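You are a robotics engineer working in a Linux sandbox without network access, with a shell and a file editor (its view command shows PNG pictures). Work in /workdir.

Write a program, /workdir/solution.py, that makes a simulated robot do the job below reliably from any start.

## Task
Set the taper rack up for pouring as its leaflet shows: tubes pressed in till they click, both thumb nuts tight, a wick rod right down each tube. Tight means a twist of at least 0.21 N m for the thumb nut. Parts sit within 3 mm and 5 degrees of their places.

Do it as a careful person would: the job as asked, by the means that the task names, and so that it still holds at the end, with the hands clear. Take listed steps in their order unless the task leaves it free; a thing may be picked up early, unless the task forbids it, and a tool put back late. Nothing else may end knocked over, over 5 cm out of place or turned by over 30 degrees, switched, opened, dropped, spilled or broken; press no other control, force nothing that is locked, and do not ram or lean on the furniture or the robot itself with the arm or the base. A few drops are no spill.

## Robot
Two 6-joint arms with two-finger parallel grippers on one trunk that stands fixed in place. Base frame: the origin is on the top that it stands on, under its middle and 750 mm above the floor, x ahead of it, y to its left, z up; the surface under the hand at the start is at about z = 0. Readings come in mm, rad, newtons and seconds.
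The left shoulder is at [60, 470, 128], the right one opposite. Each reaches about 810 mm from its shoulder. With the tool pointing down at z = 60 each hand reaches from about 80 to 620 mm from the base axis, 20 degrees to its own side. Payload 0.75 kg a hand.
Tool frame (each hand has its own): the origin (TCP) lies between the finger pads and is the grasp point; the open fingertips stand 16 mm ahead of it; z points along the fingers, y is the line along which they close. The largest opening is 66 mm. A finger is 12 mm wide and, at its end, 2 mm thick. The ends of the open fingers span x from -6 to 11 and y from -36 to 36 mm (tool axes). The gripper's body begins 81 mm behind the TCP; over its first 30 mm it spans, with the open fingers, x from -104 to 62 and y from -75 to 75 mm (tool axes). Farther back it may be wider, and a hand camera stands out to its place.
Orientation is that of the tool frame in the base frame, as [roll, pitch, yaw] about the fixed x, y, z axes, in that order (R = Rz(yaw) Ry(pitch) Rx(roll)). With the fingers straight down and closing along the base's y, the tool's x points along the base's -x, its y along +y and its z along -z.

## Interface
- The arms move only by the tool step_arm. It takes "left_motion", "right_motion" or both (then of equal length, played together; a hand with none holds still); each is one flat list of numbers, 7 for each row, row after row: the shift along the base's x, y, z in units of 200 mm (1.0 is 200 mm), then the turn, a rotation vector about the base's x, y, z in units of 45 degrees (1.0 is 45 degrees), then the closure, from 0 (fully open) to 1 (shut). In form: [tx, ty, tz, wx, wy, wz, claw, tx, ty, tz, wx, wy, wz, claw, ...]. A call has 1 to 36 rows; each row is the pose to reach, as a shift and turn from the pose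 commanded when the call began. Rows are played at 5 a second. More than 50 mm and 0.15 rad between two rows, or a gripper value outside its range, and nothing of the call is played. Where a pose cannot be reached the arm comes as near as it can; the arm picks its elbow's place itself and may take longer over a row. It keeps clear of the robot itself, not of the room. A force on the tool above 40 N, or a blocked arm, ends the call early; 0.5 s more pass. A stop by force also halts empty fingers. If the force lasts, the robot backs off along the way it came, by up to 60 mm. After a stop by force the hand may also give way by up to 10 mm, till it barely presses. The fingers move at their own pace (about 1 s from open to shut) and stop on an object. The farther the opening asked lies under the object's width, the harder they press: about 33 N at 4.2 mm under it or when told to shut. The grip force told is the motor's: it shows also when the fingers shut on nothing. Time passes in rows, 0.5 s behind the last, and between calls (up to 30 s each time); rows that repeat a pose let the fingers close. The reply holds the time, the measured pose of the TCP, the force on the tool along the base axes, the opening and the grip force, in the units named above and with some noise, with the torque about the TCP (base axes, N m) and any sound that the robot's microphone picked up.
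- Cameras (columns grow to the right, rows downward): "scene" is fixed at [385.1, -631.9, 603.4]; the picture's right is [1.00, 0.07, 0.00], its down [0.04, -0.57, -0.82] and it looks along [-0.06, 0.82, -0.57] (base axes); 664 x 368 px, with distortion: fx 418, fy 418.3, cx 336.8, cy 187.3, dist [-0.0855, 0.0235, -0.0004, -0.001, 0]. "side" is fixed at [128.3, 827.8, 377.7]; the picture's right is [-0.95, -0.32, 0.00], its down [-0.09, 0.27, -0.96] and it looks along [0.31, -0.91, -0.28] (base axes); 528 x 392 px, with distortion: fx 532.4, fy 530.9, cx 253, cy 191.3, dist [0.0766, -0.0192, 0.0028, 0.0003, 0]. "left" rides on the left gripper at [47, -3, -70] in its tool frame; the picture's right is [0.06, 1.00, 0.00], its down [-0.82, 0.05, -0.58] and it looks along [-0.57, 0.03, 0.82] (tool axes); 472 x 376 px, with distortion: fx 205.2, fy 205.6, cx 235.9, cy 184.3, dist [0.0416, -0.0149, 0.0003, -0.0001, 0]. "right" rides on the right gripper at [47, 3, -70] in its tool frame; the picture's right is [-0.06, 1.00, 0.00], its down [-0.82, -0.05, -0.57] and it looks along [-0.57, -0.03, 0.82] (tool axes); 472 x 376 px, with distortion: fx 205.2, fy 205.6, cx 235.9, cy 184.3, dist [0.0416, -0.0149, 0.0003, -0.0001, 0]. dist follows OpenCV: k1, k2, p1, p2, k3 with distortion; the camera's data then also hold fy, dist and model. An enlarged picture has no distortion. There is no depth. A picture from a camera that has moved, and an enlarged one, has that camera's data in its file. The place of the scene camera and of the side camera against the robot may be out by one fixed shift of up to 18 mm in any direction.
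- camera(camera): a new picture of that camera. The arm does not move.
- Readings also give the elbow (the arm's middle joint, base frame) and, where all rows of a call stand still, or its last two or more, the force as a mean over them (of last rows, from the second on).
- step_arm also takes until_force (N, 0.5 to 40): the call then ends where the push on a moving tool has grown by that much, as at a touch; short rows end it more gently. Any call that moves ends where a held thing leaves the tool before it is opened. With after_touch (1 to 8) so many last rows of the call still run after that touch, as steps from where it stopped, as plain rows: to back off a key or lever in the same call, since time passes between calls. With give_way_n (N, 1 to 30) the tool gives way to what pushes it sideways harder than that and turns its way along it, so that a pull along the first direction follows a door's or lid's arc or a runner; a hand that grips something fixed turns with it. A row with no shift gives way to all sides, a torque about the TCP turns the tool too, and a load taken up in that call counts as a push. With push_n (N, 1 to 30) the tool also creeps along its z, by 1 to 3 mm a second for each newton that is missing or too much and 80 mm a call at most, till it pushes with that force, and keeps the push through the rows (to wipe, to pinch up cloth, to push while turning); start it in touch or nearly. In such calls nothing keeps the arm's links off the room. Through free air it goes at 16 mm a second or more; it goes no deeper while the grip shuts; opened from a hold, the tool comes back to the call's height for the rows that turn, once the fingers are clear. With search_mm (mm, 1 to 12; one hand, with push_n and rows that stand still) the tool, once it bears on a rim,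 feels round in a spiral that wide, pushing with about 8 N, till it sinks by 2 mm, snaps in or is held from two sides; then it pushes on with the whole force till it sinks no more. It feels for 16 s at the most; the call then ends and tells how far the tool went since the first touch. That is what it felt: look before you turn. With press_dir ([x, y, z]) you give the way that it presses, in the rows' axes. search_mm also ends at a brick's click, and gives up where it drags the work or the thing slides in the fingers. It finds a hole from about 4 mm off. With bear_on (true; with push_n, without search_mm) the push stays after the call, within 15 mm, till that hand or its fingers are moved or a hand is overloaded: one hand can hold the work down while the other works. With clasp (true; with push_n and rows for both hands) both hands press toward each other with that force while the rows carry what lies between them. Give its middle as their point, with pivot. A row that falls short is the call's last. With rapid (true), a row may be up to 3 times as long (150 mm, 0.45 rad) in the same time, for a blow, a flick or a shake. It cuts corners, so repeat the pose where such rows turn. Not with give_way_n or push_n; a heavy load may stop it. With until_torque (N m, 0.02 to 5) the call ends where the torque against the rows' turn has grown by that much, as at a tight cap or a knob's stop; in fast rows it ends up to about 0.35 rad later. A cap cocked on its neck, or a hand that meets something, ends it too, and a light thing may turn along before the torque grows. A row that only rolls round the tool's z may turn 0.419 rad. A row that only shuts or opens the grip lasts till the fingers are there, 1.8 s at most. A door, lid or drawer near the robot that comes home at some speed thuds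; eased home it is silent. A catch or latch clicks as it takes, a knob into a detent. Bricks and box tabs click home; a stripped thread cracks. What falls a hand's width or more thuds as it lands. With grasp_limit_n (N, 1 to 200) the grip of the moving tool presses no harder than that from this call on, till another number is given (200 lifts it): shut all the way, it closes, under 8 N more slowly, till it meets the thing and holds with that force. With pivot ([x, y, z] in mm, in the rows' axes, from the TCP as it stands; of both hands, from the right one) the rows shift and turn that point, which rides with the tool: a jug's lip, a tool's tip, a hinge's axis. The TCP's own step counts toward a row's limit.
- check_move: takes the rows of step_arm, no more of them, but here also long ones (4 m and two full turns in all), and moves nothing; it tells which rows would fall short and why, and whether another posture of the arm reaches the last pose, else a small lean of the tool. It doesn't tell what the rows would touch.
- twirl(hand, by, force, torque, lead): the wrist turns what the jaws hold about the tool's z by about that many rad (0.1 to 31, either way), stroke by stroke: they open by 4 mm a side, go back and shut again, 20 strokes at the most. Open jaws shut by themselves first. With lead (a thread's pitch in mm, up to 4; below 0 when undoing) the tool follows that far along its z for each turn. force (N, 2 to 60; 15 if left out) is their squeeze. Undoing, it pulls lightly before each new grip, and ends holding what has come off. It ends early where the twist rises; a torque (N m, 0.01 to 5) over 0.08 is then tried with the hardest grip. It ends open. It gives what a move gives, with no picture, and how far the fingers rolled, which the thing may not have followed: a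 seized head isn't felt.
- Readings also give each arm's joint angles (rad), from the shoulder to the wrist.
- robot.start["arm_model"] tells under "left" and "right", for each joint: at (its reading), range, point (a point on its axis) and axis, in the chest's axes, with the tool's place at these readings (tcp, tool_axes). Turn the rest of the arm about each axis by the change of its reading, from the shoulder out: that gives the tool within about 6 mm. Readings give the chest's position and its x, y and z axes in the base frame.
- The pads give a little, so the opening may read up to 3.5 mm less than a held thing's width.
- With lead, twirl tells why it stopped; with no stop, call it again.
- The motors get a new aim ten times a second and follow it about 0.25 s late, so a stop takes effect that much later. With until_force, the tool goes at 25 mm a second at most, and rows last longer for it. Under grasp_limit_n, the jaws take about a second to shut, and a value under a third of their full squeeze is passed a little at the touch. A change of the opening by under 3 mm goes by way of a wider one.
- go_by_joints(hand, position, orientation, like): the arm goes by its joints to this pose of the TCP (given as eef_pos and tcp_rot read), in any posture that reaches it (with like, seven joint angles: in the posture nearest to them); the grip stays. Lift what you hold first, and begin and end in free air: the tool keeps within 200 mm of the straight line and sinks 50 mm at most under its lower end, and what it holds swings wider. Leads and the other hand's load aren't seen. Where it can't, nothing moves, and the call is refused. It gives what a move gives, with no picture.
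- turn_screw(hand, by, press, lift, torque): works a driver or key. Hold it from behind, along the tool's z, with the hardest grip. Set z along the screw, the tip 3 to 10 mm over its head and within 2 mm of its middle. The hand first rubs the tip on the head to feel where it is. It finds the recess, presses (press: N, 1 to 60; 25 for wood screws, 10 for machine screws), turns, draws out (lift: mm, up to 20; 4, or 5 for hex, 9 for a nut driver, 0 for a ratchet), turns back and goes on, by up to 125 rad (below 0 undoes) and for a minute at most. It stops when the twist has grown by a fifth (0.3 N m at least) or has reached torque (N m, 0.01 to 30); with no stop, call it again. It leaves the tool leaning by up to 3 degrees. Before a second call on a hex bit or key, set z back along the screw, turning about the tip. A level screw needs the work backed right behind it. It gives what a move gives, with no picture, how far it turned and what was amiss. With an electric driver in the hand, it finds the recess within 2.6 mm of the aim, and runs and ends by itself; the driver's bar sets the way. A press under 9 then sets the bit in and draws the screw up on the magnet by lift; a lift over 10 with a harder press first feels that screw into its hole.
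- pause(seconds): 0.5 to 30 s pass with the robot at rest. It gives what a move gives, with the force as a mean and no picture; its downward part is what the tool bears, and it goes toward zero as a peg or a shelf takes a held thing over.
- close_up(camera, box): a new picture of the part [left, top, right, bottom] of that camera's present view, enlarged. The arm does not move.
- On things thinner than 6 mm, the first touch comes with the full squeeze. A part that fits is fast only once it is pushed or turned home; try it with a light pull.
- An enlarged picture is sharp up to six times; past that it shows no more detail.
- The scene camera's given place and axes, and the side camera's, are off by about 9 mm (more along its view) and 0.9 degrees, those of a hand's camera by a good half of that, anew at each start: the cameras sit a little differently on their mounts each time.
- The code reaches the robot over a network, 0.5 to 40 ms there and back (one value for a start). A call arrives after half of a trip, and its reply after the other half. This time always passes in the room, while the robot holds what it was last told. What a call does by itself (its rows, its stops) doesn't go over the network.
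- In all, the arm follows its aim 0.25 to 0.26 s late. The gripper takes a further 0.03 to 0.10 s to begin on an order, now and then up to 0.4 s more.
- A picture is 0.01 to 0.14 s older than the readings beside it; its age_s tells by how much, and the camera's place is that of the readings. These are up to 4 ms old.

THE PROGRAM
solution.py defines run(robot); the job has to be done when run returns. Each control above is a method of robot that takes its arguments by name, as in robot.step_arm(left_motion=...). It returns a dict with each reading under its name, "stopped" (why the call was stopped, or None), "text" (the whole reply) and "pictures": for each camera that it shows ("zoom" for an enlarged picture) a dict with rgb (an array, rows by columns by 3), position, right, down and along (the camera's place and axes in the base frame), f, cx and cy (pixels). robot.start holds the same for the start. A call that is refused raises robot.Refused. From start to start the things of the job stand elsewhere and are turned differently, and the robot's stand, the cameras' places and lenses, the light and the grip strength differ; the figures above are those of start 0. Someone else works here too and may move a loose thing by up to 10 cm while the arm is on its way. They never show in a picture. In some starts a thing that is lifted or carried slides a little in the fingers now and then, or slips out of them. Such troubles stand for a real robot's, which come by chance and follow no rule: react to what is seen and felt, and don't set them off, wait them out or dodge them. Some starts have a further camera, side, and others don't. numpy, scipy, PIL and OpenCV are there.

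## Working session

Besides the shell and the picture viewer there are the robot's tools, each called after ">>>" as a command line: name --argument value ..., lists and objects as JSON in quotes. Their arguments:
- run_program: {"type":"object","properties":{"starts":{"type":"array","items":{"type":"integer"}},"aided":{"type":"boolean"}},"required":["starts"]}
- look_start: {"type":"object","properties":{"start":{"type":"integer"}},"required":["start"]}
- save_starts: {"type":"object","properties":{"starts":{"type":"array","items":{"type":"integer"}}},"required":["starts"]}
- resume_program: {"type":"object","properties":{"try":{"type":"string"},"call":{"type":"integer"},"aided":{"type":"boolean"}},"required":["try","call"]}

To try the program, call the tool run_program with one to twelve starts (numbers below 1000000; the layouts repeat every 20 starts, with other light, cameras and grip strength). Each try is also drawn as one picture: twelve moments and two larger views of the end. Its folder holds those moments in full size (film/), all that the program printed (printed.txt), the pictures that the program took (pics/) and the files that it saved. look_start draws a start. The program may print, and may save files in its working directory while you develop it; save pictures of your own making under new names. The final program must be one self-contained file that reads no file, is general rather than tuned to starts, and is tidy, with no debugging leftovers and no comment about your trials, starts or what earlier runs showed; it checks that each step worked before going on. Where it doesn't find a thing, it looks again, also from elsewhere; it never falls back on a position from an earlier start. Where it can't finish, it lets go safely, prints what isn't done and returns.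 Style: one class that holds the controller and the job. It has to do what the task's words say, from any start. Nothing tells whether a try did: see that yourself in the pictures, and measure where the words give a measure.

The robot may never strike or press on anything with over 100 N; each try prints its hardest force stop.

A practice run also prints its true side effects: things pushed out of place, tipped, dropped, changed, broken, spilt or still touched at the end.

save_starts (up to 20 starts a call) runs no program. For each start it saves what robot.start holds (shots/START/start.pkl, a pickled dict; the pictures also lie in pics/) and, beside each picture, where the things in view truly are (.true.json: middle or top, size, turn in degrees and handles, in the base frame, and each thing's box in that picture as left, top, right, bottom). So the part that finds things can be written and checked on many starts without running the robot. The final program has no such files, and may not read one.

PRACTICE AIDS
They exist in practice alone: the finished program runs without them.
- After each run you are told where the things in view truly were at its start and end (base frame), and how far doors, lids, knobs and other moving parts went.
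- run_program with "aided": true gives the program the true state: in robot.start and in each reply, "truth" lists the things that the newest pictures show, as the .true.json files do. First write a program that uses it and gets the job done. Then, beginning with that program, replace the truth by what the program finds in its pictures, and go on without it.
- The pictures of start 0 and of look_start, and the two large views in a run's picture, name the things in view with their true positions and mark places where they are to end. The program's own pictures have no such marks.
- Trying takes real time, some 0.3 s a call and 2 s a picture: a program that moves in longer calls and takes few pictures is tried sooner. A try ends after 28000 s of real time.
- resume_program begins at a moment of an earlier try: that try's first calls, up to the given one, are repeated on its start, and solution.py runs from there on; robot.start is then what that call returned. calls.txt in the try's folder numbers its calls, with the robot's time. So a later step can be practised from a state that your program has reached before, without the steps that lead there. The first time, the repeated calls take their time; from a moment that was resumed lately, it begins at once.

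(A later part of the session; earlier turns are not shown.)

>>> run_program --starts '[52,0]' --aided true

```text
start 52: the program ran to its end; ended at 604 s after 360 calls; force stops 0; side effects: none; picture: runs/028_start52/film.png
truly, at the start (base frame, mm): rack base middle [421.0, 88.0, 59.0], turned 122.0 degrees; wick rod middle [459.0, -163.0, 71.0], turned 78.0 degrees; wick rod middle [471.0, -109.0, 71.0], turned 78.0 degrees; wick rod middle [418.0, -95.0, 71.0], turned 78.0 degrees; wick rod middle [404.0, -150.0, 71.0], turned 78.0 degrees; pouring trough middle [274.0, 129.0, 10.0], turned 94.0 degrees; mould tube middle [404.0, 289.0, 59.0], turned 78.0 degrees; mould tube middle [416.0, 344.0, 59.0], turned 78.0 degrees; mould tube middle [361.0, 356.0, 59.0], turned 78.0 degrees; mould tube middle [349.0, 301.0, 59.0], turned 78.0 degrees; thumb nut middle [126.0, 146.0, 8.0], turned -152.0 degrees; thumb nut middle [181.0, -114.0, 8.0], turned 81.0 degrees; rod block middle [438.0, -129.0, 20.0], turned -102.0 degrees; tube block middle [383.0, 322.0, 11.0], turned -102.0 degrees; taper rack leaflet middle [641.0, 3.0, 133.0], turned -88.0 degrees; lantern post middle [410.0, -380.0, 69.0], turned -90.0 degrees
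truly, at the end (base frame, mm): rack base middle [366.0, 61.0, 59.0], turned 95.0 degrees; wick rod middle [459.0, -164.0, 71.0], turned 79.0 degrees; wick rod middle [470.0, -109.0, 71.0], turned 79.0 degrees; wick rod middle [417.0, -97.0, 71.0], turned 79.0 degrees; wick rod middle [405.0, -152.0, 71.0], turned 79.0 degrees; pouring trough middle [366.0, 62.0, 108.0], turned 95.0 degrees; mould tube middle [404.0, 289.0, 59.0], turned 78.0 degrees; mould tube middle [416.0, 344.0, 59.0], turned 78.0 degrees; mould tube middle [361.0, 356.0, 59.0], turned 78.0 degrees; mould tube middle [349.0, 301.0, 59.0], turned 78.0 degrees; thumb nut middle [357.0, 175.0, 114.0], turned -124.0 degrees; thumb nut middle [375.0, -54.0, 114.0], turned -119.0 degrees; rod block middle [438.0, -130.0, 20.0], turned -101.0 degrees; taper rack leaflet middle [641.0, 3.0, 133.0], turned -88.0 degrees; tube block middle [383.0, 322.0, 11.0], turned -102.0 degrees; lantern post middle [410.0, -380.0, 69.0], turned -90.0 degrees
ok | wall 973 clock 604 | latched | 0 | twist 0.26 True | Trying again: the nut does not go on its stud. | twist 0.3 True | Trying again: the nut does not sit on the trough. | twist 0.26 True

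start 0: the program ran to its end; ended at 499 s after 270 calls; force stops 0; side effects: none; picture: runs/028_start0/film.png
truly, at the start (base frame, mm): rack base middle [428.0, 67.0, 59.0], turned -95.0 degrees; wick rod middle [450.0, -219.0, 71.0], turned 111.0 degrees; wick rod middle [430.0, -167.0, 71.0], turned 111.0 degrees; wick rod middle [379.0, -185.0, 71.0], turned 111.0 degrees; wick rod middle [398.0, -238.0, 71.0], turned 111.0 degrees; pouring trough middle [145.0, 189.0, 10.0], turned 70.0 degrees; mould tube middle [478.0, 301.0, 59.0], turned 106.0 degrees; mould tube middle [463.0, 355.0, 59.0], turned 106.0 degrees; mould tube middle [409.0, 340.0, 59.0], turned 106.0 degrees; mould tube middle [424.0, 286.0, 59.0], turned 106.0 degrees; thumb nut middle [318.0, 288.0, 8.0], turned 50.0 degrees; thumb nut middle [286.0, 17.0, 8.0], turned 78.0 degrees; tube block middle [444.0, 321.0, 11.0], turned -74.0 degrees; rod block middle [415.0, -202.0, 20.0], turned -69.0 degrees; taper rack leaflet middle [630.0, 198.0, 133.0], turned -87.0 degrees; lantern post middle [410.0, -380.0, 69.0], turned -90.0 degrees
truly, at the end (base frame, mm): rack base middle [397.0, 68.0, 59.0], turned -109.0 degrees; wick rod middle [450.0, -219.0, 71.0], turned 111.0 degrees; wick rod middle [430.0, -167.0, 71.0], turned 111.0 degrees; wick rod middle [379.0, -185.0, 71.0], turned 111.0 degrees; wick rod middle [398.0, -238.0, 71.0], turned 111.0 degrees; pouring trough middle [397.0, 68.0, 108.0], turned 71.0 degrees; mould tube middle [478.0, 301.0, 59.0], turned 106.0 degrees; mould tube middle [463.0, 355.0, 59.0], turned 106.0 degrees; mould tube middle [409.0, 340.0, 59.0], turned 106.0 degrees; mould tube middle [424.0, 286.0, 59.0],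 turned 106.0 degrees; thumb nut middle [435.0, 176.0, 114.0], turned -87.0 degrees; thumb nut middle [359.0, -41.0, 114.0], turned -109.0 degrees; rod block middle [415.0, -202.0, 20.0], turned -69.0 degrees; tube block middle [444.0, 321.0, 11.0], turned -74.0 degrees; lantern post middle [410.0, -380.0, 69.0], turned -90.0 degrees; taper rack leaflet middle [630.0, 198.0, 133.0], turned -87.0 degrees
ok | wall 766 clock 499 | latched | 0 | twist 0.34 True | twist 0.34 True
```

```bash
cd /workdir; for s in 52 0; do grep -v "TRUE\|  spot" runs/028_start$s/out.txt | awk '/===== set_nut/{f=1} f' | grep -v "step_arm STOP" | cut -c1-150 ; echo; done
```

```text
#85 t160 ===== set_nut
#88 t164 locate left nut True 0.71 [125.04 148.69  -0.27] moved [-0.02 -0.   -0.26  0.26 -0.48 -0.15]
#93 t172   settle 2 [ 0.39 -0.72  1.47] stretch 352 tilt 0
#95 t176   grasp miss [ 0.25 -0.23  0.49  1.27  2.09 -0.94] held [-1.65 -0.11 19.11]
#96 t178   lift 45 [ 0.03  0.13 -0.33 -0.33 -1.6  44.88] gap 26.3 grip 22.4 F [-0.2  0.2 -3.6]
#101 t185 locate left rack True 0.72 [366.71  66.13  96.49] moved [-0.15 -0.04  0.11  1.18  2.76  0.42]
#102 t185   load 0.71 [ 0.3  -0.48  0.    0.22  0.18 -0.05] tip [-1.52  0.14 19.17] lean 0.1
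#105 t193   settle 2 [-0.06 -0.18 -0.46] stretch 463 tilt 0
#106 t196   sink (14, 6, 0.8) [ 1.2  -0.23 -8.11] F [-1.5  0.5 -0.3] latched 0
#106 t196   over stud 118.0 [-0.53 -1.1  -4.58]
#108 t200    stroke 3.7 roll -160 [97.0, 84.0] F [ 5.3 -4.1 -3. ] M [ 0.02 -0.04  0.02] gap 26.6
#110 t205   over stud 117.3 [ 0.72  2.81 -0.21]
#113 t211    stroke 5.6 roll -160 [97.0, 144.0] F [ 3.9 -4.8  1.2] M [-0.04 -0.07  0.06] gap 27.0
#115 t216   over stud 116.2 [-0.26  3.    0.5 ]
#118 t221    stroke 5.6 roll -160 [97.0, 179.0] F [ 4.1 -3.1  1.2] M [0.   0.03 0.05] gap 27.0
#120 t226   over stud 115.0 [-0.33  3.33  0.81]
#123 t232    stroke 5.6 roll -160 [97.0, -127.0] F [ 3.  -2.4  0. ] M [0.03 0.04 0.04] gap 26.8
#125 t236   over stud 113.9 [0.15 1.73 1.91]
#128 t242    stroke 5.6 roll -160 [97.0, -86.0] F [ 2.8 -2.3  1. ] M [-0.1  -0.12  0.03] gap 27.5
#130 t246   over stud 112.8 [-0.18  1.74  0.81]
#133 t252    stroke 5.6 roll -160 [97.0, -37.0] F [ 3.2 -1.5  0. ] M [-0.11 -0.12 -0.02] gap 26.6
#135 t257   over stud 111.7 [-0.17  1.96  1.62]
#138 t263    stroke 5.6 roll -160 [97.0, 7.0] F [ 3.8 -2.1  0.2] M [-0.01  0.    0.01] gap 27.6
#140 t267   over stud 110.6 [-0.35  2.8   1.85]
#143 t273    stroke 5.6 roll 3 [97.0, -120.0] F [-2.2  2.5  2.6] M [ 0.01 -0.07 -0.04] gap 26.8
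#145 t276   over stud 110.5 [0.64 1.5  2.18]
#148 t279    stroke 0.8 roll 118 [97.0, -146.0] F [ 0.3 -0.8  2.5] M [0.02 0.04 0.28] gap 27.0
#150 t281   over stud 110.5 [0.67 1.7  1.19]
#153 t285    stroke 0.8 roll 116 [97.0, -147.0] F [ 0.6 -2.1  2.6] M [0.08 0.01 0.23] gap 26.7
#155 t287   over stud 110.5 [ 0.56  1.12 -1.02]
#158 t291    stroke 0.8 roll 116 [97.0, -147.0] F [-0.3 -0.3 -0.5] M [-0.12 -0.2   0.23] gap 26.9
#160 t293   over stud 110.5 [0.48 2.65 0.4 ]
#163 t297    stroke 0.8 roll 117 [97.0, -147.0] F [ 1.4 -3.5  3.4] M [0.11 0.04 0.25] gap 26.8
#165 t299   over stud 110.5 [-1.16  1.04 -0.15]
#168 t302    stroke 0.8 roll 145 [97.0, -147.0] F [-0.6  0.3  0.7] M [ 0.06 -0.02 -0.04] gap 27.0
twist 0.26 True
#170 t304    stroke 1.0 roll 88 [97.0, -147.0] F [-1.7  0.7 -0.3] M [0.05 0.02 0.  ] gap 41.9
  > undo roll 89.1 Mz -0.08 gap 26.5 grip 21.5 z 126.5 [(-147.0, 114.0)] [97.0]  
  > undo roll 91.2 Mz -0.16 gap 26.5 grip 21.7 z 126.5 [(-147.0, 114.0)] [97.0]  
  > undo roll 93.2 Mz -0.2 gap 26.7 grip 22.4 z 126.5 [(-147.0, 114.0)] [97.0]  
  > undo roll 95.5 Mz -0.18 gap 26.8 grip 21.9 z 126.5 [(-146.0, 114.0)] [97.0]  
  > undo roll 97.6 Mz -0.19 gap 26.8 grip 22.2 z 126.5 [(-145.0, 114.0)] [97.0]  
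  > undo roll 100.0 Mz -0.16 gap 26.6 grip 21.9 z 126.5 [(-144.0, 114.0)] [97.0]  
  > undo roll 102.3 Mz -0.14 gap 26.6 grip 21.5 z 126.5 [(-142.0, 114.0)] [97.0]  
  > undo roll 105.1 Mz -0.12 gap 26.6 grip 22.0 z 126.5 [(-139.0, 114.0)] [97.0]  
  > undo roll 107.7 Mz -0.14 gap 26.6 grip 22.1 z 126.5 [(-137.0, 114.0)] [97.0]  
  > undo roll 110.1 Mz -0.1 gap 26.6 grip 22.2 z 126.5 [(-134.0, 114.0)] [97.0]  
  > undo roll 112.2 Mz -0.1 gap 26.6 grip 21.7 z 126.5 [(-132.0, 114.0)] [97.0]  
  > undo roll 115.1 Mz -0.08 gap 26.6 grip 22.0 z 126.4 [(-129.0, 114.0)] [97.0]  
  > undo roll 117.1 Mz -0.06 gap 26.6 grip 22.0 z 126.4 [(-127.0, 114.0)] [97.0]  
  > undo roll 119.8 Mz -0.04 gap 26.6 grip 22.0 z 126.4 [(-124.0, 114.0)] [97.0]  
  > undo roll 122.1 Mz -0.03 gap 26.6 grip 22.6 z 126.4 [(-122.0, 114.0)] [97.0]  
#188 t332   lift 45 [-0.38 -0.46  0.2   0.54 -0.77 50.09] gap 43.9 grip 0.0 F [ 0.7 -0.1 -2. ]
seat nut 115 [-0.8 -0.2  0.1]
#190 t332 ===== set_nut
#194 t340 locate right nut True 0.82 [ 180.27 -111.33    0.4 ] moved [ 0.01  0.06  0.06 -0.45  0.58  0.09]
#199 t349   settle 2 [0.18 0.44 1.5 ] stretch 399 tilt 0
#201 t353   grasp miss [-0.07  0.19 -0.24 -0.11  0.02 -0.48] held [-0.4  -0.12 19.53]
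#202 t355   lift 45 [ 0.19  0.04  0.15  0.5   0.83 46.11] gap 26.5 grip 22.2 F [-1.   1.  -3.5]
#207 t361 locate right rack True 0.77 [367.45  68.71  96.61] moved [-0.38  0.48 -0.52  1.02 -2.77  0.4 ]
#208 t361   load 0.71 [ 0.19 -0.29  0.    0.31  0.87  0.07] tip [-1.32 -0.13 19.46] lean -0.4
#213 t373   settle 4 [0.05 0.53 0.07] stretch 572 tilt 0
#214 t375   sink (14, 6, 0.8) [-1.42 -0.39 -2.6 ] F [-0.9 -2.1 -0.4] latched 0
#214 t375   over stud 118.0 [0.2  1.44 1.47]
Trying again: the nut does not go on its stud.
#215 t376 ===== set_nut
#219 t378 locate right rack True 0.79 [367.54  69.25  96.72] moved [-0.17  0.2   0.03 -0.33 -0.53  0.74]
#220 t378   load 0.73 [ 0.27 -0.14  0.    0.1   0.14 -0.13] tip [-1.48 -0.18 19.59] lean -0.7
#223 t387   settle 2 [ 0.37 -0.39 -1.01] stretch 573 tilt 1
#224 t390   sink (14, 6, 0.8) [ 0.58 -0.61 -8.31] F [-2.8 -3.9 -4.3] latched 0
#224 t390   over stud 118.0 [-1.23 -0.8  -5.32]
#226 t392    stroke 2.0 roll 160 [97.0, -98.0] F [-3.  -3.1 -1.4] M [ 0.08 -0.08 -0.02] gap 26.8
#228 t396   over stud 117.6 [-0.52  0.34  0.71]
#231 t402    stroke 5.6 roll 160 [97.0, -58.0] F [-2.2 -3.5 -0.2] M [ 0.09 -0.07  0.04] gap 27.4
#233 t407   over stud 116.5 [-0.88  0.75 -0.27]
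#236 t413    stroke 5.6 roll 160 [97.0, -14.0] F [1.4 1.1 2.5] M [-0.11  0.07  0.01] gap 27.2
#238 t417   over stud 115.4 [-0.56  0.21 -0.45]
#241 t423    stroke 5.6 roll 160 [97.0, 26.0] F [ 3.3  4.9 -1. ] M [-0.01 -0.03  0.09] gap 26.6
#243 t428   over stud 114.3 [-0.96  1.66  0.56]
#246 t434    stroke 5.6 roll 160 [97.0, 67.0] F [1.4 0.4 0.4] M [-0.02 -0.02  0.  ] gap 27.6
#248 t438   over stud 113.1 [-0.29  1.37  0.18]
#251 t444    stroke 5.6 roll 160 [97.0, 116.0] F [-0.9 -1.4  0.5] M [ 0.11 -0.09  0.03] gap 26.7
#253 t448   over stud 112.0 [-0.07  0.23  3.99]
#256 t454    stroke 5.6 roll 160 [97.0, 157.0] F [ 0.2 -1.3  0.8] M [ 0.02 -0.01  0.03] gap 27.6
#258 t459   over stud 110.9 [-0.2  0.7  1.7]
#261 t466    stroke 5.6 roll 124 [97.0, -110.0] F [ 0.1  0.9 -0.7] M [ 0.05 -0.08 -0.06] gap 27.1
#263 t470   over stud 110.5 [-0.52 -0.92  0.59]
#266 t474    stroke 0.8 roll -116 [96.0, -117.0] F [-1.  -3.7 -2.4] M [ 0.27 -0.23  0.26] gap 25.6
#268 t476   over stud 110.5 [-0.06 -0.34 -4.48]
#271 t479    stroke 0.8 roll -114 [95.0, -122.0] F [ 2.3 -3.2 -3.2] M [ 0.02 -0.05 -0.02] gap 0.0
#273 t481   over stud 110.5 [-0.69 -0.15 -4.65]
#276 t485    stroke 0.8 roll -147 [94.0, -127.0] F [ 9.2 13.   4.7] M [ 0.41  0.2  -0.03] gap 2.1
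twist 0.3 True
#278 t487    stroke 1.0 roll -91 [94.0, -127.0] F [-0.5 -3.1  0.1] M [ 0.1  -0.09  0.03] gap 42.2
  > undo roll -92.0 Mz -0.09 gap 25.4 grip 22.0 z 122.9 [(-127.0, 115.0)] [94.0]  
  > undo roll -94.6 Mz 0.02 gap 25.7 grip 22.4 z 122.9 [(-127.0, 115.0)] [94.0]  
  > undo roll -96.7 Mz -0.08 gap 25.2 grip 21.4 z 122.7 [(-127.0, 115.0)] [94.0]  
  > undo roll -98.8 Mz -0.06 gap 25.1 grip 21.8 z 122.6 [(-127.0, 115.0)] [94.0]  
  > undo roll -100.9 Mz -0.09 gap 24.8 grip 22.3 z 122.5 [(-127.0, 115.0)] [94.0]  
  > undo roll -103.7 Mz -0.06 gap 24.4 grip 21.5 z 122.2 [(-126.0, 114.0)] [95.0]  
  > undo roll -104.5 Mz -0.24 gap 24.3 grip 21.9 z 122.2 [(-125.0, 114.0)] [95.0]  
  > undo roll -106.2 Mz -0.37 gap 24.3 grip 22.0 z 122.2 [(-125.0, 114.0)] [95.0]  
  > undo roll -108.7 Mz -0.33 gap 24.3 grip 21.5 z 122.1 [(-123.0, 114.0)] [95.0]  
  > undo roll -111.6 Mz -0.25 gap 24.4 grip 22.0 z 122.1 [(-120.0, 114.0)] [95.0]  
  > undo roll -114.0 Mz -0.18 gap 24.4 grip 22.2 z 122.2 [(-117.0, 114.0)] [95.0]  
  > undo roll -116.8 Mz -0.2 gap 24.4 grip 21.8 z 122.2 [(-115.0, 114.0)] [95.0]  
  > undo roll -119.3 Mz -0.15 gap 24.4 grip 22.0 z 122.0 [(-112.0, 114.0)] [95.0]  
  > undo roll -121.6 Mz -0.12 gap 24.3 grip 21.5 z 122.0 [(-110.0, 114.0)] [95.0]  
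  > undo roll -124.0 Mz -0.08 gap 24.3 grip 21.9 z 121.9 [(-107.0, 114.0)] [95.0]  
#296 t515   lift 45 [ 0.56 -0.49  0.11  0.12  0.57 52.65] gap 43.6 grip 0.1 F [-4.9 -6.3 -2.3]
seat nut -115 [-2.6  3.6  5.9]
Trying again: the nut does not sit on the trough.
#299 t516 ===== set_nut
#304 t526 locate right rack True 0.75 [365.25  67.98  95.03] moved [ 0.16  0.19 -1.69 -2.12  3.59  0.59]
seat nut -115 [-0.8 -0.3 -4.7]
#311 t539   settle 4 [-0.71  0.03  0.91] stretch 564 tilt 0
#313 t542    stroke 2.0 roll 67 [95.0, -102.0] F [-1.6 -1.   1.9] M [ 0.04 -0.08 -0.07] gap 27.5
#315 t546   over stud 110.5 [-1.48  0.29 -0.23]
#318 t550    stroke 0.8 roll -116 [95.0, -121.0] F [ 4.4  2.4 -0.1] M [ 0.2  -0.07  0.22] gap 26.2
#320 t552   over stud 110.5 [-2.74 -0.12 -2.39]
#323 t556    stroke 0.8 roll -115 [95.0, -121.0] F [-1.  -0.6  0.2] M [ 0.12 -0.01  0.09] gap 26.8
#325 t558   over stud 110.5 [-2.27 -0.5  -4.37]
#328 t563    stroke 0.8 roll -115 [95.0, -121.0] F [-0.4 -1.1  0. ] M [ 0.22 -0.03  0.07] gap 26.7
#330 t565   over stud 110.5 [-2.28 -0.23 -4.17]
#333 t569    stroke 0.8 roll -115 [95.0, -121.0] F [-3.2 -4.1 -5.4] M [ 0.11 -0.04  0.08] gap 26.9
#335 t571   over stud 110.5 [-1.75 -0.17 -3.86]
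#338 t574    stroke 0.8 roll -139 [95.0, -122.0] F [1.1 1.3 1.2] M [ 0.    0.1  -0.07] gap 26.8
twist 0.26 True
#340 t576    stroke 1.0 roll -83 [95.0, -122.0] F [-2.9 -5.6 -1.8] M [ 0.09 -0.01 -0.03] gap 41.7
  > undo roll -83.8 Mz -0.06 gap 26.7 grip 21.7 z 124.8 [(-122.0, 114.0)] [95.0]  
  > undo roll -85.7 Mz -0.14 gap 26.8 grip 21.9 z 124.6 [(-122.0, 114.0)] [95.0]  
  > undo roll -87.8 Mz -0.21 gap 26.7 grip 22.2 z 124.6 [(-121.0, 114.0)] [95.0]  
  > undo roll -89.8 Mz -0.19 gap 26.8 grip 21.9 z 124.6 [(-121.0, 114.0)] [95.0]  
  > undo roll -92.4 Mz -0.19 gap 27.2 grip 21.9 z 124.2 [(-121.0, 114.0)] [95.0]  
  > undo roll -94.8 Mz -0.1 gap 26.9 grip 21.9 z 124.3 [(-120.0, 114.0)] [95.0]  
  > undo roll -98.0 Mz 0.03 gap 26.5 grip 22.1 z 124.5 [(-120.0, 114.0)] [95.0]  
  > undo roll -99.3 Mz -0.15 gap 26.5 grip 22.4 z 124.4 [(-120.0, 114.0)] [95.0]  
  > undo roll -102.5 Mz -0.09 gap 26.4 grip 21.6 z 124.3 [(-120.0, 114.0)] [95.0]  
  > undo roll -104.8 Mz 0.0 gap 26.0 grip 22.2 z 124.3 [(-120.0, 114.0)] [95.0]  
  > undo roll -107.2 Mz -0.08 gap 26.0 grip 21.9 z 124.3 [(-120.0, 114.0)] [95.0]  
  > undo roll -109.2 Mz -0.14 gap 25.8 grip 21.7 z 124.2 [(-120.0, 114.0)] [95.0]  
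  > undo roll -111.2 Mz -0.15 gap 25.8 grip 21.9 z 124.0 [(-120.0, 114.0)] [95.0]  
  > undo roll -114.1 Mz -0.04 gap 25.5 grip 22.3 z 124.3 [(-119.0, 114.0)] [95.0]  
  > undo roll -114.9 Mz -0.28 gap 25.5 grip 21.6 z 124.3 [(-119.0, 114.0)] [95.0]  
#358 t604   lift 45 [ 0.3  -0.08  0.05 -0.32  0.09 50.46] gap 44.6 grip 0.2 F [-4.3 -6.1 -1.9]
seat nut -115 [-0.8  1.6 -0.8]

#78 t141 ===== set_nut
#81 t146 locate left nut True 0.79 [313.87 286.73   0.65] moved [ 0.01 -0.03  0.01  0.13  0.17 -0.01]
#86 t154   settle 1 [ 0.41  0.66 -0.12] stretch 339 tilt 0
#88 t158   grasp miss [ 0.14 -0.03  0.26 -0.56 -0.63 -0.01] held [-0.17  0.03 19.95]
#89 t160   lift 45 [ 0.15  0.1   0.09 -0.51  0.5  44.39] gap 26.9 grip 33.2 F [ 0.4 -0.4 -4.1]
#94 t166 locate left rack True 0.81 [393.44  67.14  70.9 ] moved [ 0.05  0.02  0.02 -0.18 -0.45  0.77]
#95 t166   load 0.71 [ 0.04 -0.08 -0.    0.07  0.09 -0.01] tip [-0.11  0.13 19.95] lean -0.0
#98 t174   settle 2 [0.08 0.29 1.62] stretch 520 tilt 0
#99 t177   sink (14, 6, 0.8) [ -0.52   0.02 -10.47] F [-1.   0.6 -2.2] latched 0
#99 t177   over stud 118.0 [ 0.15  0.57 -4.85]
#101 t180    stroke 3.2 roll -160 [-109.0, -84.0] F [-0.4  0.2  0.2] M [0.07 0.08 0.01] gap 27.5
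#103 t185   over stud 117.4 [1.09 0.53 1.24]
#106 t191    stroke 5.6 roll -160 [-109.0, -41.0] F [-2.1  1.8  0.4] M [-0.03 -0.08  0.06] gap 27.6
#108 t196   over stud 116.3 [1.65 0.21 0.27]
#111 t202    stroke 5.6 roll -160 [-109.0, -2.0] F [-1.5 -0.8  0.1] M [-0.05 -0.11  0.  ] gap 27.1
#113 t206   over stud 115.1 [1.23 0.19 0.68]
#116 t212    stroke 5.6 roll -160 [-109.0, 38.0] F [-1.2  0.6 -0.1] M [-0.03 -0.1   0.04] gap 27.7
#118 t217   over stud 114.0 [1.23 0.19 1.19]
#121 t223    stroke 5.6 roll -160 [-109.0, 85.0] F [ 2.9 -1.4  0.7] M [0.05 0.05 0.02] gap 27.0
#123 t227   over stud 112.9 [1.39 0.03 1.21]
#126 t233    stroke 5.6 roll -160 [-109.0, 125.0] F [-1.5  0.2  0.3] M [-0.04 -0.07  0.  ] gap 27.2
#128 t238   over stud 111.8 [1.55 1.42 0.95]
#131 t245    stroke 5.6 roll -160 [-109.0, 176.0] F [ 4.1 -4.2 -0.5] M [0.03 0.05 0.03] gap 26.8
#133 t250   over stud 110.7 [1.64 1.45 1.36]
#136 t257    stroke 5.6 roll -142 [-109.0, -98.0] F [ 2.8 -1.8  2.2] M [ 0.    0.11 -0.09] gap 27.5
#138 t261   over stud 110.5 [-1.05 -0.95 -4.2 ]
#141 t265    stroke 0.8 roll 144 [-109.0, -114.0] F [ 3.3 -1.8 -0.3] M [-0.02  0.01 -0.14] gap 26.4
twist 0.34 True
#143 t267    stroke 1.0 roll 88 [-109.0, -114.0] F [-3.2  2.8 -2. ] M [-0.05 -0.09  0.03] gap 42.2
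  > undo roll 88.0 Mz -0.24 gap 26.3 grip 33.0 z 125.8 [(-114.0, 114.0)] [-109.0]  
  > undo roll 90.0 Mz -0.29 gap 26.3 grip 33.1 z 125.7 [(-113.0, 114.0)] [-109.0]  
  > undo roll 92.1 Mz -0.34 gap 26.3 grip 33.4 z 125.8 [(-113.0, 114.0)] [-109.0]  
  > undo roll 94.0 Mz -0.34 gap 26.4 grip 32.8 z 125.7 [(-112.0, 114.0)] [-109.0]  
  > undo roll 96.5 Mz -0.34 gap 26.4 grip 32.8 z 125.7 [(-112.0, 114.0)] [-109.0]  
  > undo roll 99.1 Mz -0.32 gap 26.4 grip 32.9 z 125.7 [(-109.0, 114.0)] [-109.0]  
  > undo roll 101.7 Mz -0.23 gap 26.4 grip 32.9 z 125.7 [(-106.0, 114.0)] [-109.0]  
  > undo roll 104.6 Mz -0.2 gap 26.4 grip 33.0 z 125.7 [(-104.0, 114.0)] [-109.0]  
  > undo roll 107.3 Mz -0.17 gap 26.4 grip 32.9 z 125.7 [(-101.0, 114.0)] [-109.0]  
  > undo roll 109.5 Mz -0.08 gap 26.4 grip 33.3 z 125.7 [(-99.0, 114.0)] [-109.0]  
  > undo roll 112.0 Mz -0.15 gap 26.4 grip 33.4 z 125.7 [(-96.0, 114.0)] [-109.0]  
  > undo roll 114.5 Mz -0.08 gap 26.4 grip 32.8 z 125.7 [(-94.0, 114.0)] [-109.0]  
  > undo roll 117.0 Mz -0.05 gap 26.4 grip 32.9 z 125.8 [(-91.0, 114.0)] [-109.0]  
  > undo roll 119.5 Mz -0.07 gap 26.4 grip 32.5 z 125.7 [(-88.0, 114.0)] [-109.0]  
  > undo roll 121.3 Mz -0.07 gap 26.4 grip 33.3 z 125.7 [(-87.0, 114.0)] [-109.0]  
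#161 t295   lift 45 [-0.4  -0.54 -0.14  1.61 -0.58 49.34] gap 44.5 grip 0.1 F [-0.7 -0.4 -1.9]
seat nut 115 [ 0.1  0.3 -0.2]
#163 t295 ===== set_nut
#166 t302 locate left nut True 0.80 [282.06  15.53   1.11] moved [ 0.   -0.04  1.13  0.46  0.16 -0.23]
#172 t313   settle 2 [-0.15 -0.68  0.98] stretch 470 tilt 20
#174 t317   grasp miss [ 0.16  0.05 -0.1  -1.42  1.07 -0.97] held [ 5.19 -0.08 18.99]
#175 t319   lift 45 [ 0.15  0.28  0.5   0.88 -1.22 46.63] gap 26.5 grip 32.8 F [-0.1 -0.3 -2.6]
#175 t319   set_down left [229.45  26.22  19.65] [ 0.12 -0.32 -0.94]
#180 t335   settle 2 [-0.16 -0.43  0.67] stretch 417 tilt 20
#181 t338   sink (28, 5) [ -0.16  -0.37 -15.85] F [0.  0.1 0.4] latched 0
#183 t342   lift 45 [-0.94 -0.42 -0.01  1.45 -3.79 52.37] gap 41.4 grip 0.1 F [ 0.2 -0.4 -1.7]
#183 t342   down at [229.7   23.8   -0.15] [0. 0. 1.]
#188 t351 locate right nut True 0.82 [229.65  24.49   1.18] moved [-0.02  0.04  1.25  0.    0.99 -0.44]
#193 t360   settle 2 [-0.58  0.14  0.66] stretch 537 tilt 0
#195 t363   grasp miss [ 0.13 -0.09 -0.26  1.1  -0.19 -1.08] held [ 0.65  0.01 19.76]
#196 t365   lift 45 [-0.34  0.12  0.13  0.69  0.25 45.3 ] gap 26.8 grip 33.1 F [ 0.8 -0.3 -3. ]
#201 t372 locate right rack True 0.82 [393.56  67.72  70.58] moved [ 0.12 -0.14 -0.11  1.32  0.42  0.79]
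#202 t372   load 0.73 [ 0.07 -0.4   0.    0.03  0.08  0.28] tip [ 0.56  0.   19.48] lean 0.0
#205 t382   settle 2 [-0.47 -0.1  -1.2 ] stretch 562 tilt 0
#206 t384   sink (14, 6, 0.8) [ 0.6  -0.6  -7.29] F [-1.9 -1.1 -3.6] latched 0
#206 t384   over stud 118.0 [-0.64 -0.36 -4.49]
#208 t387    stroke 1.5 roll 160 [-109.0, -142.0] F [-2.7 -2.5 -2.7] M [ 0.09 -0.01  0.02] gap 26.8
#210 t391   over stud 117.7 [-1.41 -0.57 -0.09]
#213 t397    stroke 5.6 roll 160 [-109.0, -100.0] F [-3.4 -4.8  0.1] M [ 0.1  -0.04  0.04] gap 27.7
#215 t402   over stud 116.6 [-1.05 -0.66  1.13]
#218 t408    stroke 5.6 roll 160 [-109.0, -59.0] F [ 1.2  2.1 -0.1] M [0.   0.04 0.02] gap 26.9
#220 t412   over stud 115.5 [-1.17 -1.14  0.35]
#223 t418    stroke 5.6 roll 160 [-109.0, -18.0] F [1.3 3.4 0.3] M [-0.01  0.03  0.03] gap 27.4
#225 t423   over stud 114.4 [-0.82 -0.81  1.25]
#228 t429    stroke 5.6 roll 160 [-109.0, 25.0] F [ 1.6  3.3 -0.5] M [-0.02  0.03  0.03] gap 27.3
#230 t433   over stud 113.3 [-1.52 -0.7   0.68]
#233 t440    stroke 5.6 roll 160 [-109.0, 64.0] F [-2.6 -2.6  0.2] M [ 0.15 -0.05  0.02] gap 26.6
#235 t444   over stud 112.1 [-1.57 -0.39  2.  ]
#238 t450    stroke 5.6 roll 160 [-109.0, 104.0] F [2.7 2.9 0.1] M [-0.01  0.07  0.01] gap 27.4
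#240 t455   over stud 111.0 [-1.84 -1.13  0.01]
#243 t462    stroke 5.6 roll 89 [-109.0, -123.0] F [0.  0.3 4. ] M [ 0.09  0.06 -0.05] gap 27.3
#245 t465   over stud 110.5 [-0.84 -1.   -1.11]
#248 t469    stroke 0.8 roll -143 [-109.0, -137.0] F [1.4 2.1 1.7] M [ 0.03  0.08 -0.14] gap 27.0
twist 0.34 True
#250 t471    stroke 1.0 roll -87 [-109.0, -137.0] F [-1.9 -3.3 -0.3] M [-0.01  0.05  0.02] gap 41.9
  > undo roll -87.6 Mz -0.13 gap 26.6 grip 33.0 z 125.8 [(-137.0, 114.0)] [-109.0]  
  > undo roll -89.4 Mz -0.23 gap 26.3 grip 32.9 z 125.7 [(-137.0, 114.0)] [-109.0]  
  > undo roll -91.7 Mz -0.28 gap 26.3 grip 33.0 z 125.8 [(-136.0, 114.0)] [-109.0]  
  > undo roll -93.6 Mz -0.34 gap 26.7 grip 33.1 z 125.7 [(-136.0, 114.0)] [-109.0]  
  > undo roll -96.0 Mz -0.29 gap 26.7 grip 33.0 z 125.7 [(-134.0, 114.0)] [-109.0]  
  > undo roll -98.6 Mz -0.2 gap 26.7 grip 33.1 z 125.7 [(-132.0, 114.0)] [-109.0]  
  > undo roll -101.5 Mz -0.18 gap 26.7 grip 32.4 z 125.7 [(-129.0, 114.0)] [-109.0]  
  > undo roll -103.9 Mz -0.17 gap 26.7 grip 32.8 z 125.7 [(-126.0, 114.0)] [-109.0]  
  > undo roll -106.3 Mz -0.17 gap 26.7 grip 32.6 z 125.7 [(-124.0, 114.0)] [-109.0]  
  > undo roll -108.8 Mz -0.08 gap 26.7 grip 32.9 z 125.7 [(-121.0, 114.0)] [-109.0]  
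  > undo roll -111.2 Mz -0.07 gap 26.7 grip 33.4 z 125.7 [(-119.0, 114.0)] [-109.0]  
  > undo roll -113.4 Mz -0.1 gap 26.7 grip 32.9 z 125.7 [(-117.0, 114.0)] [-109.0]  
  > undo roll -115.8 Mz -0.05 gap 26.7 grip 32.5 z 126.0 [(-114.0, 114.0)] [-109.0]  
  > undo roll -118.4 Mz -0.03 gap 26.7 grip 33.5 z 126.0 [(-112.0, 114.0)] [-109.0]  
  > undo roll -120.7 Mz -0.08 gap 26.7 grip 33.1 z 126.0 [(-109.0, 114.0)] [-109.0]  
#268 t499   lift 45 [ 0.13  0.12  0.32 -0.63  0.32 48.72] gap 44.6 grip 0.0 F [-3.  -6.4 -2.8]
seat nut -115 [-0.3  0.3  0.1]
```

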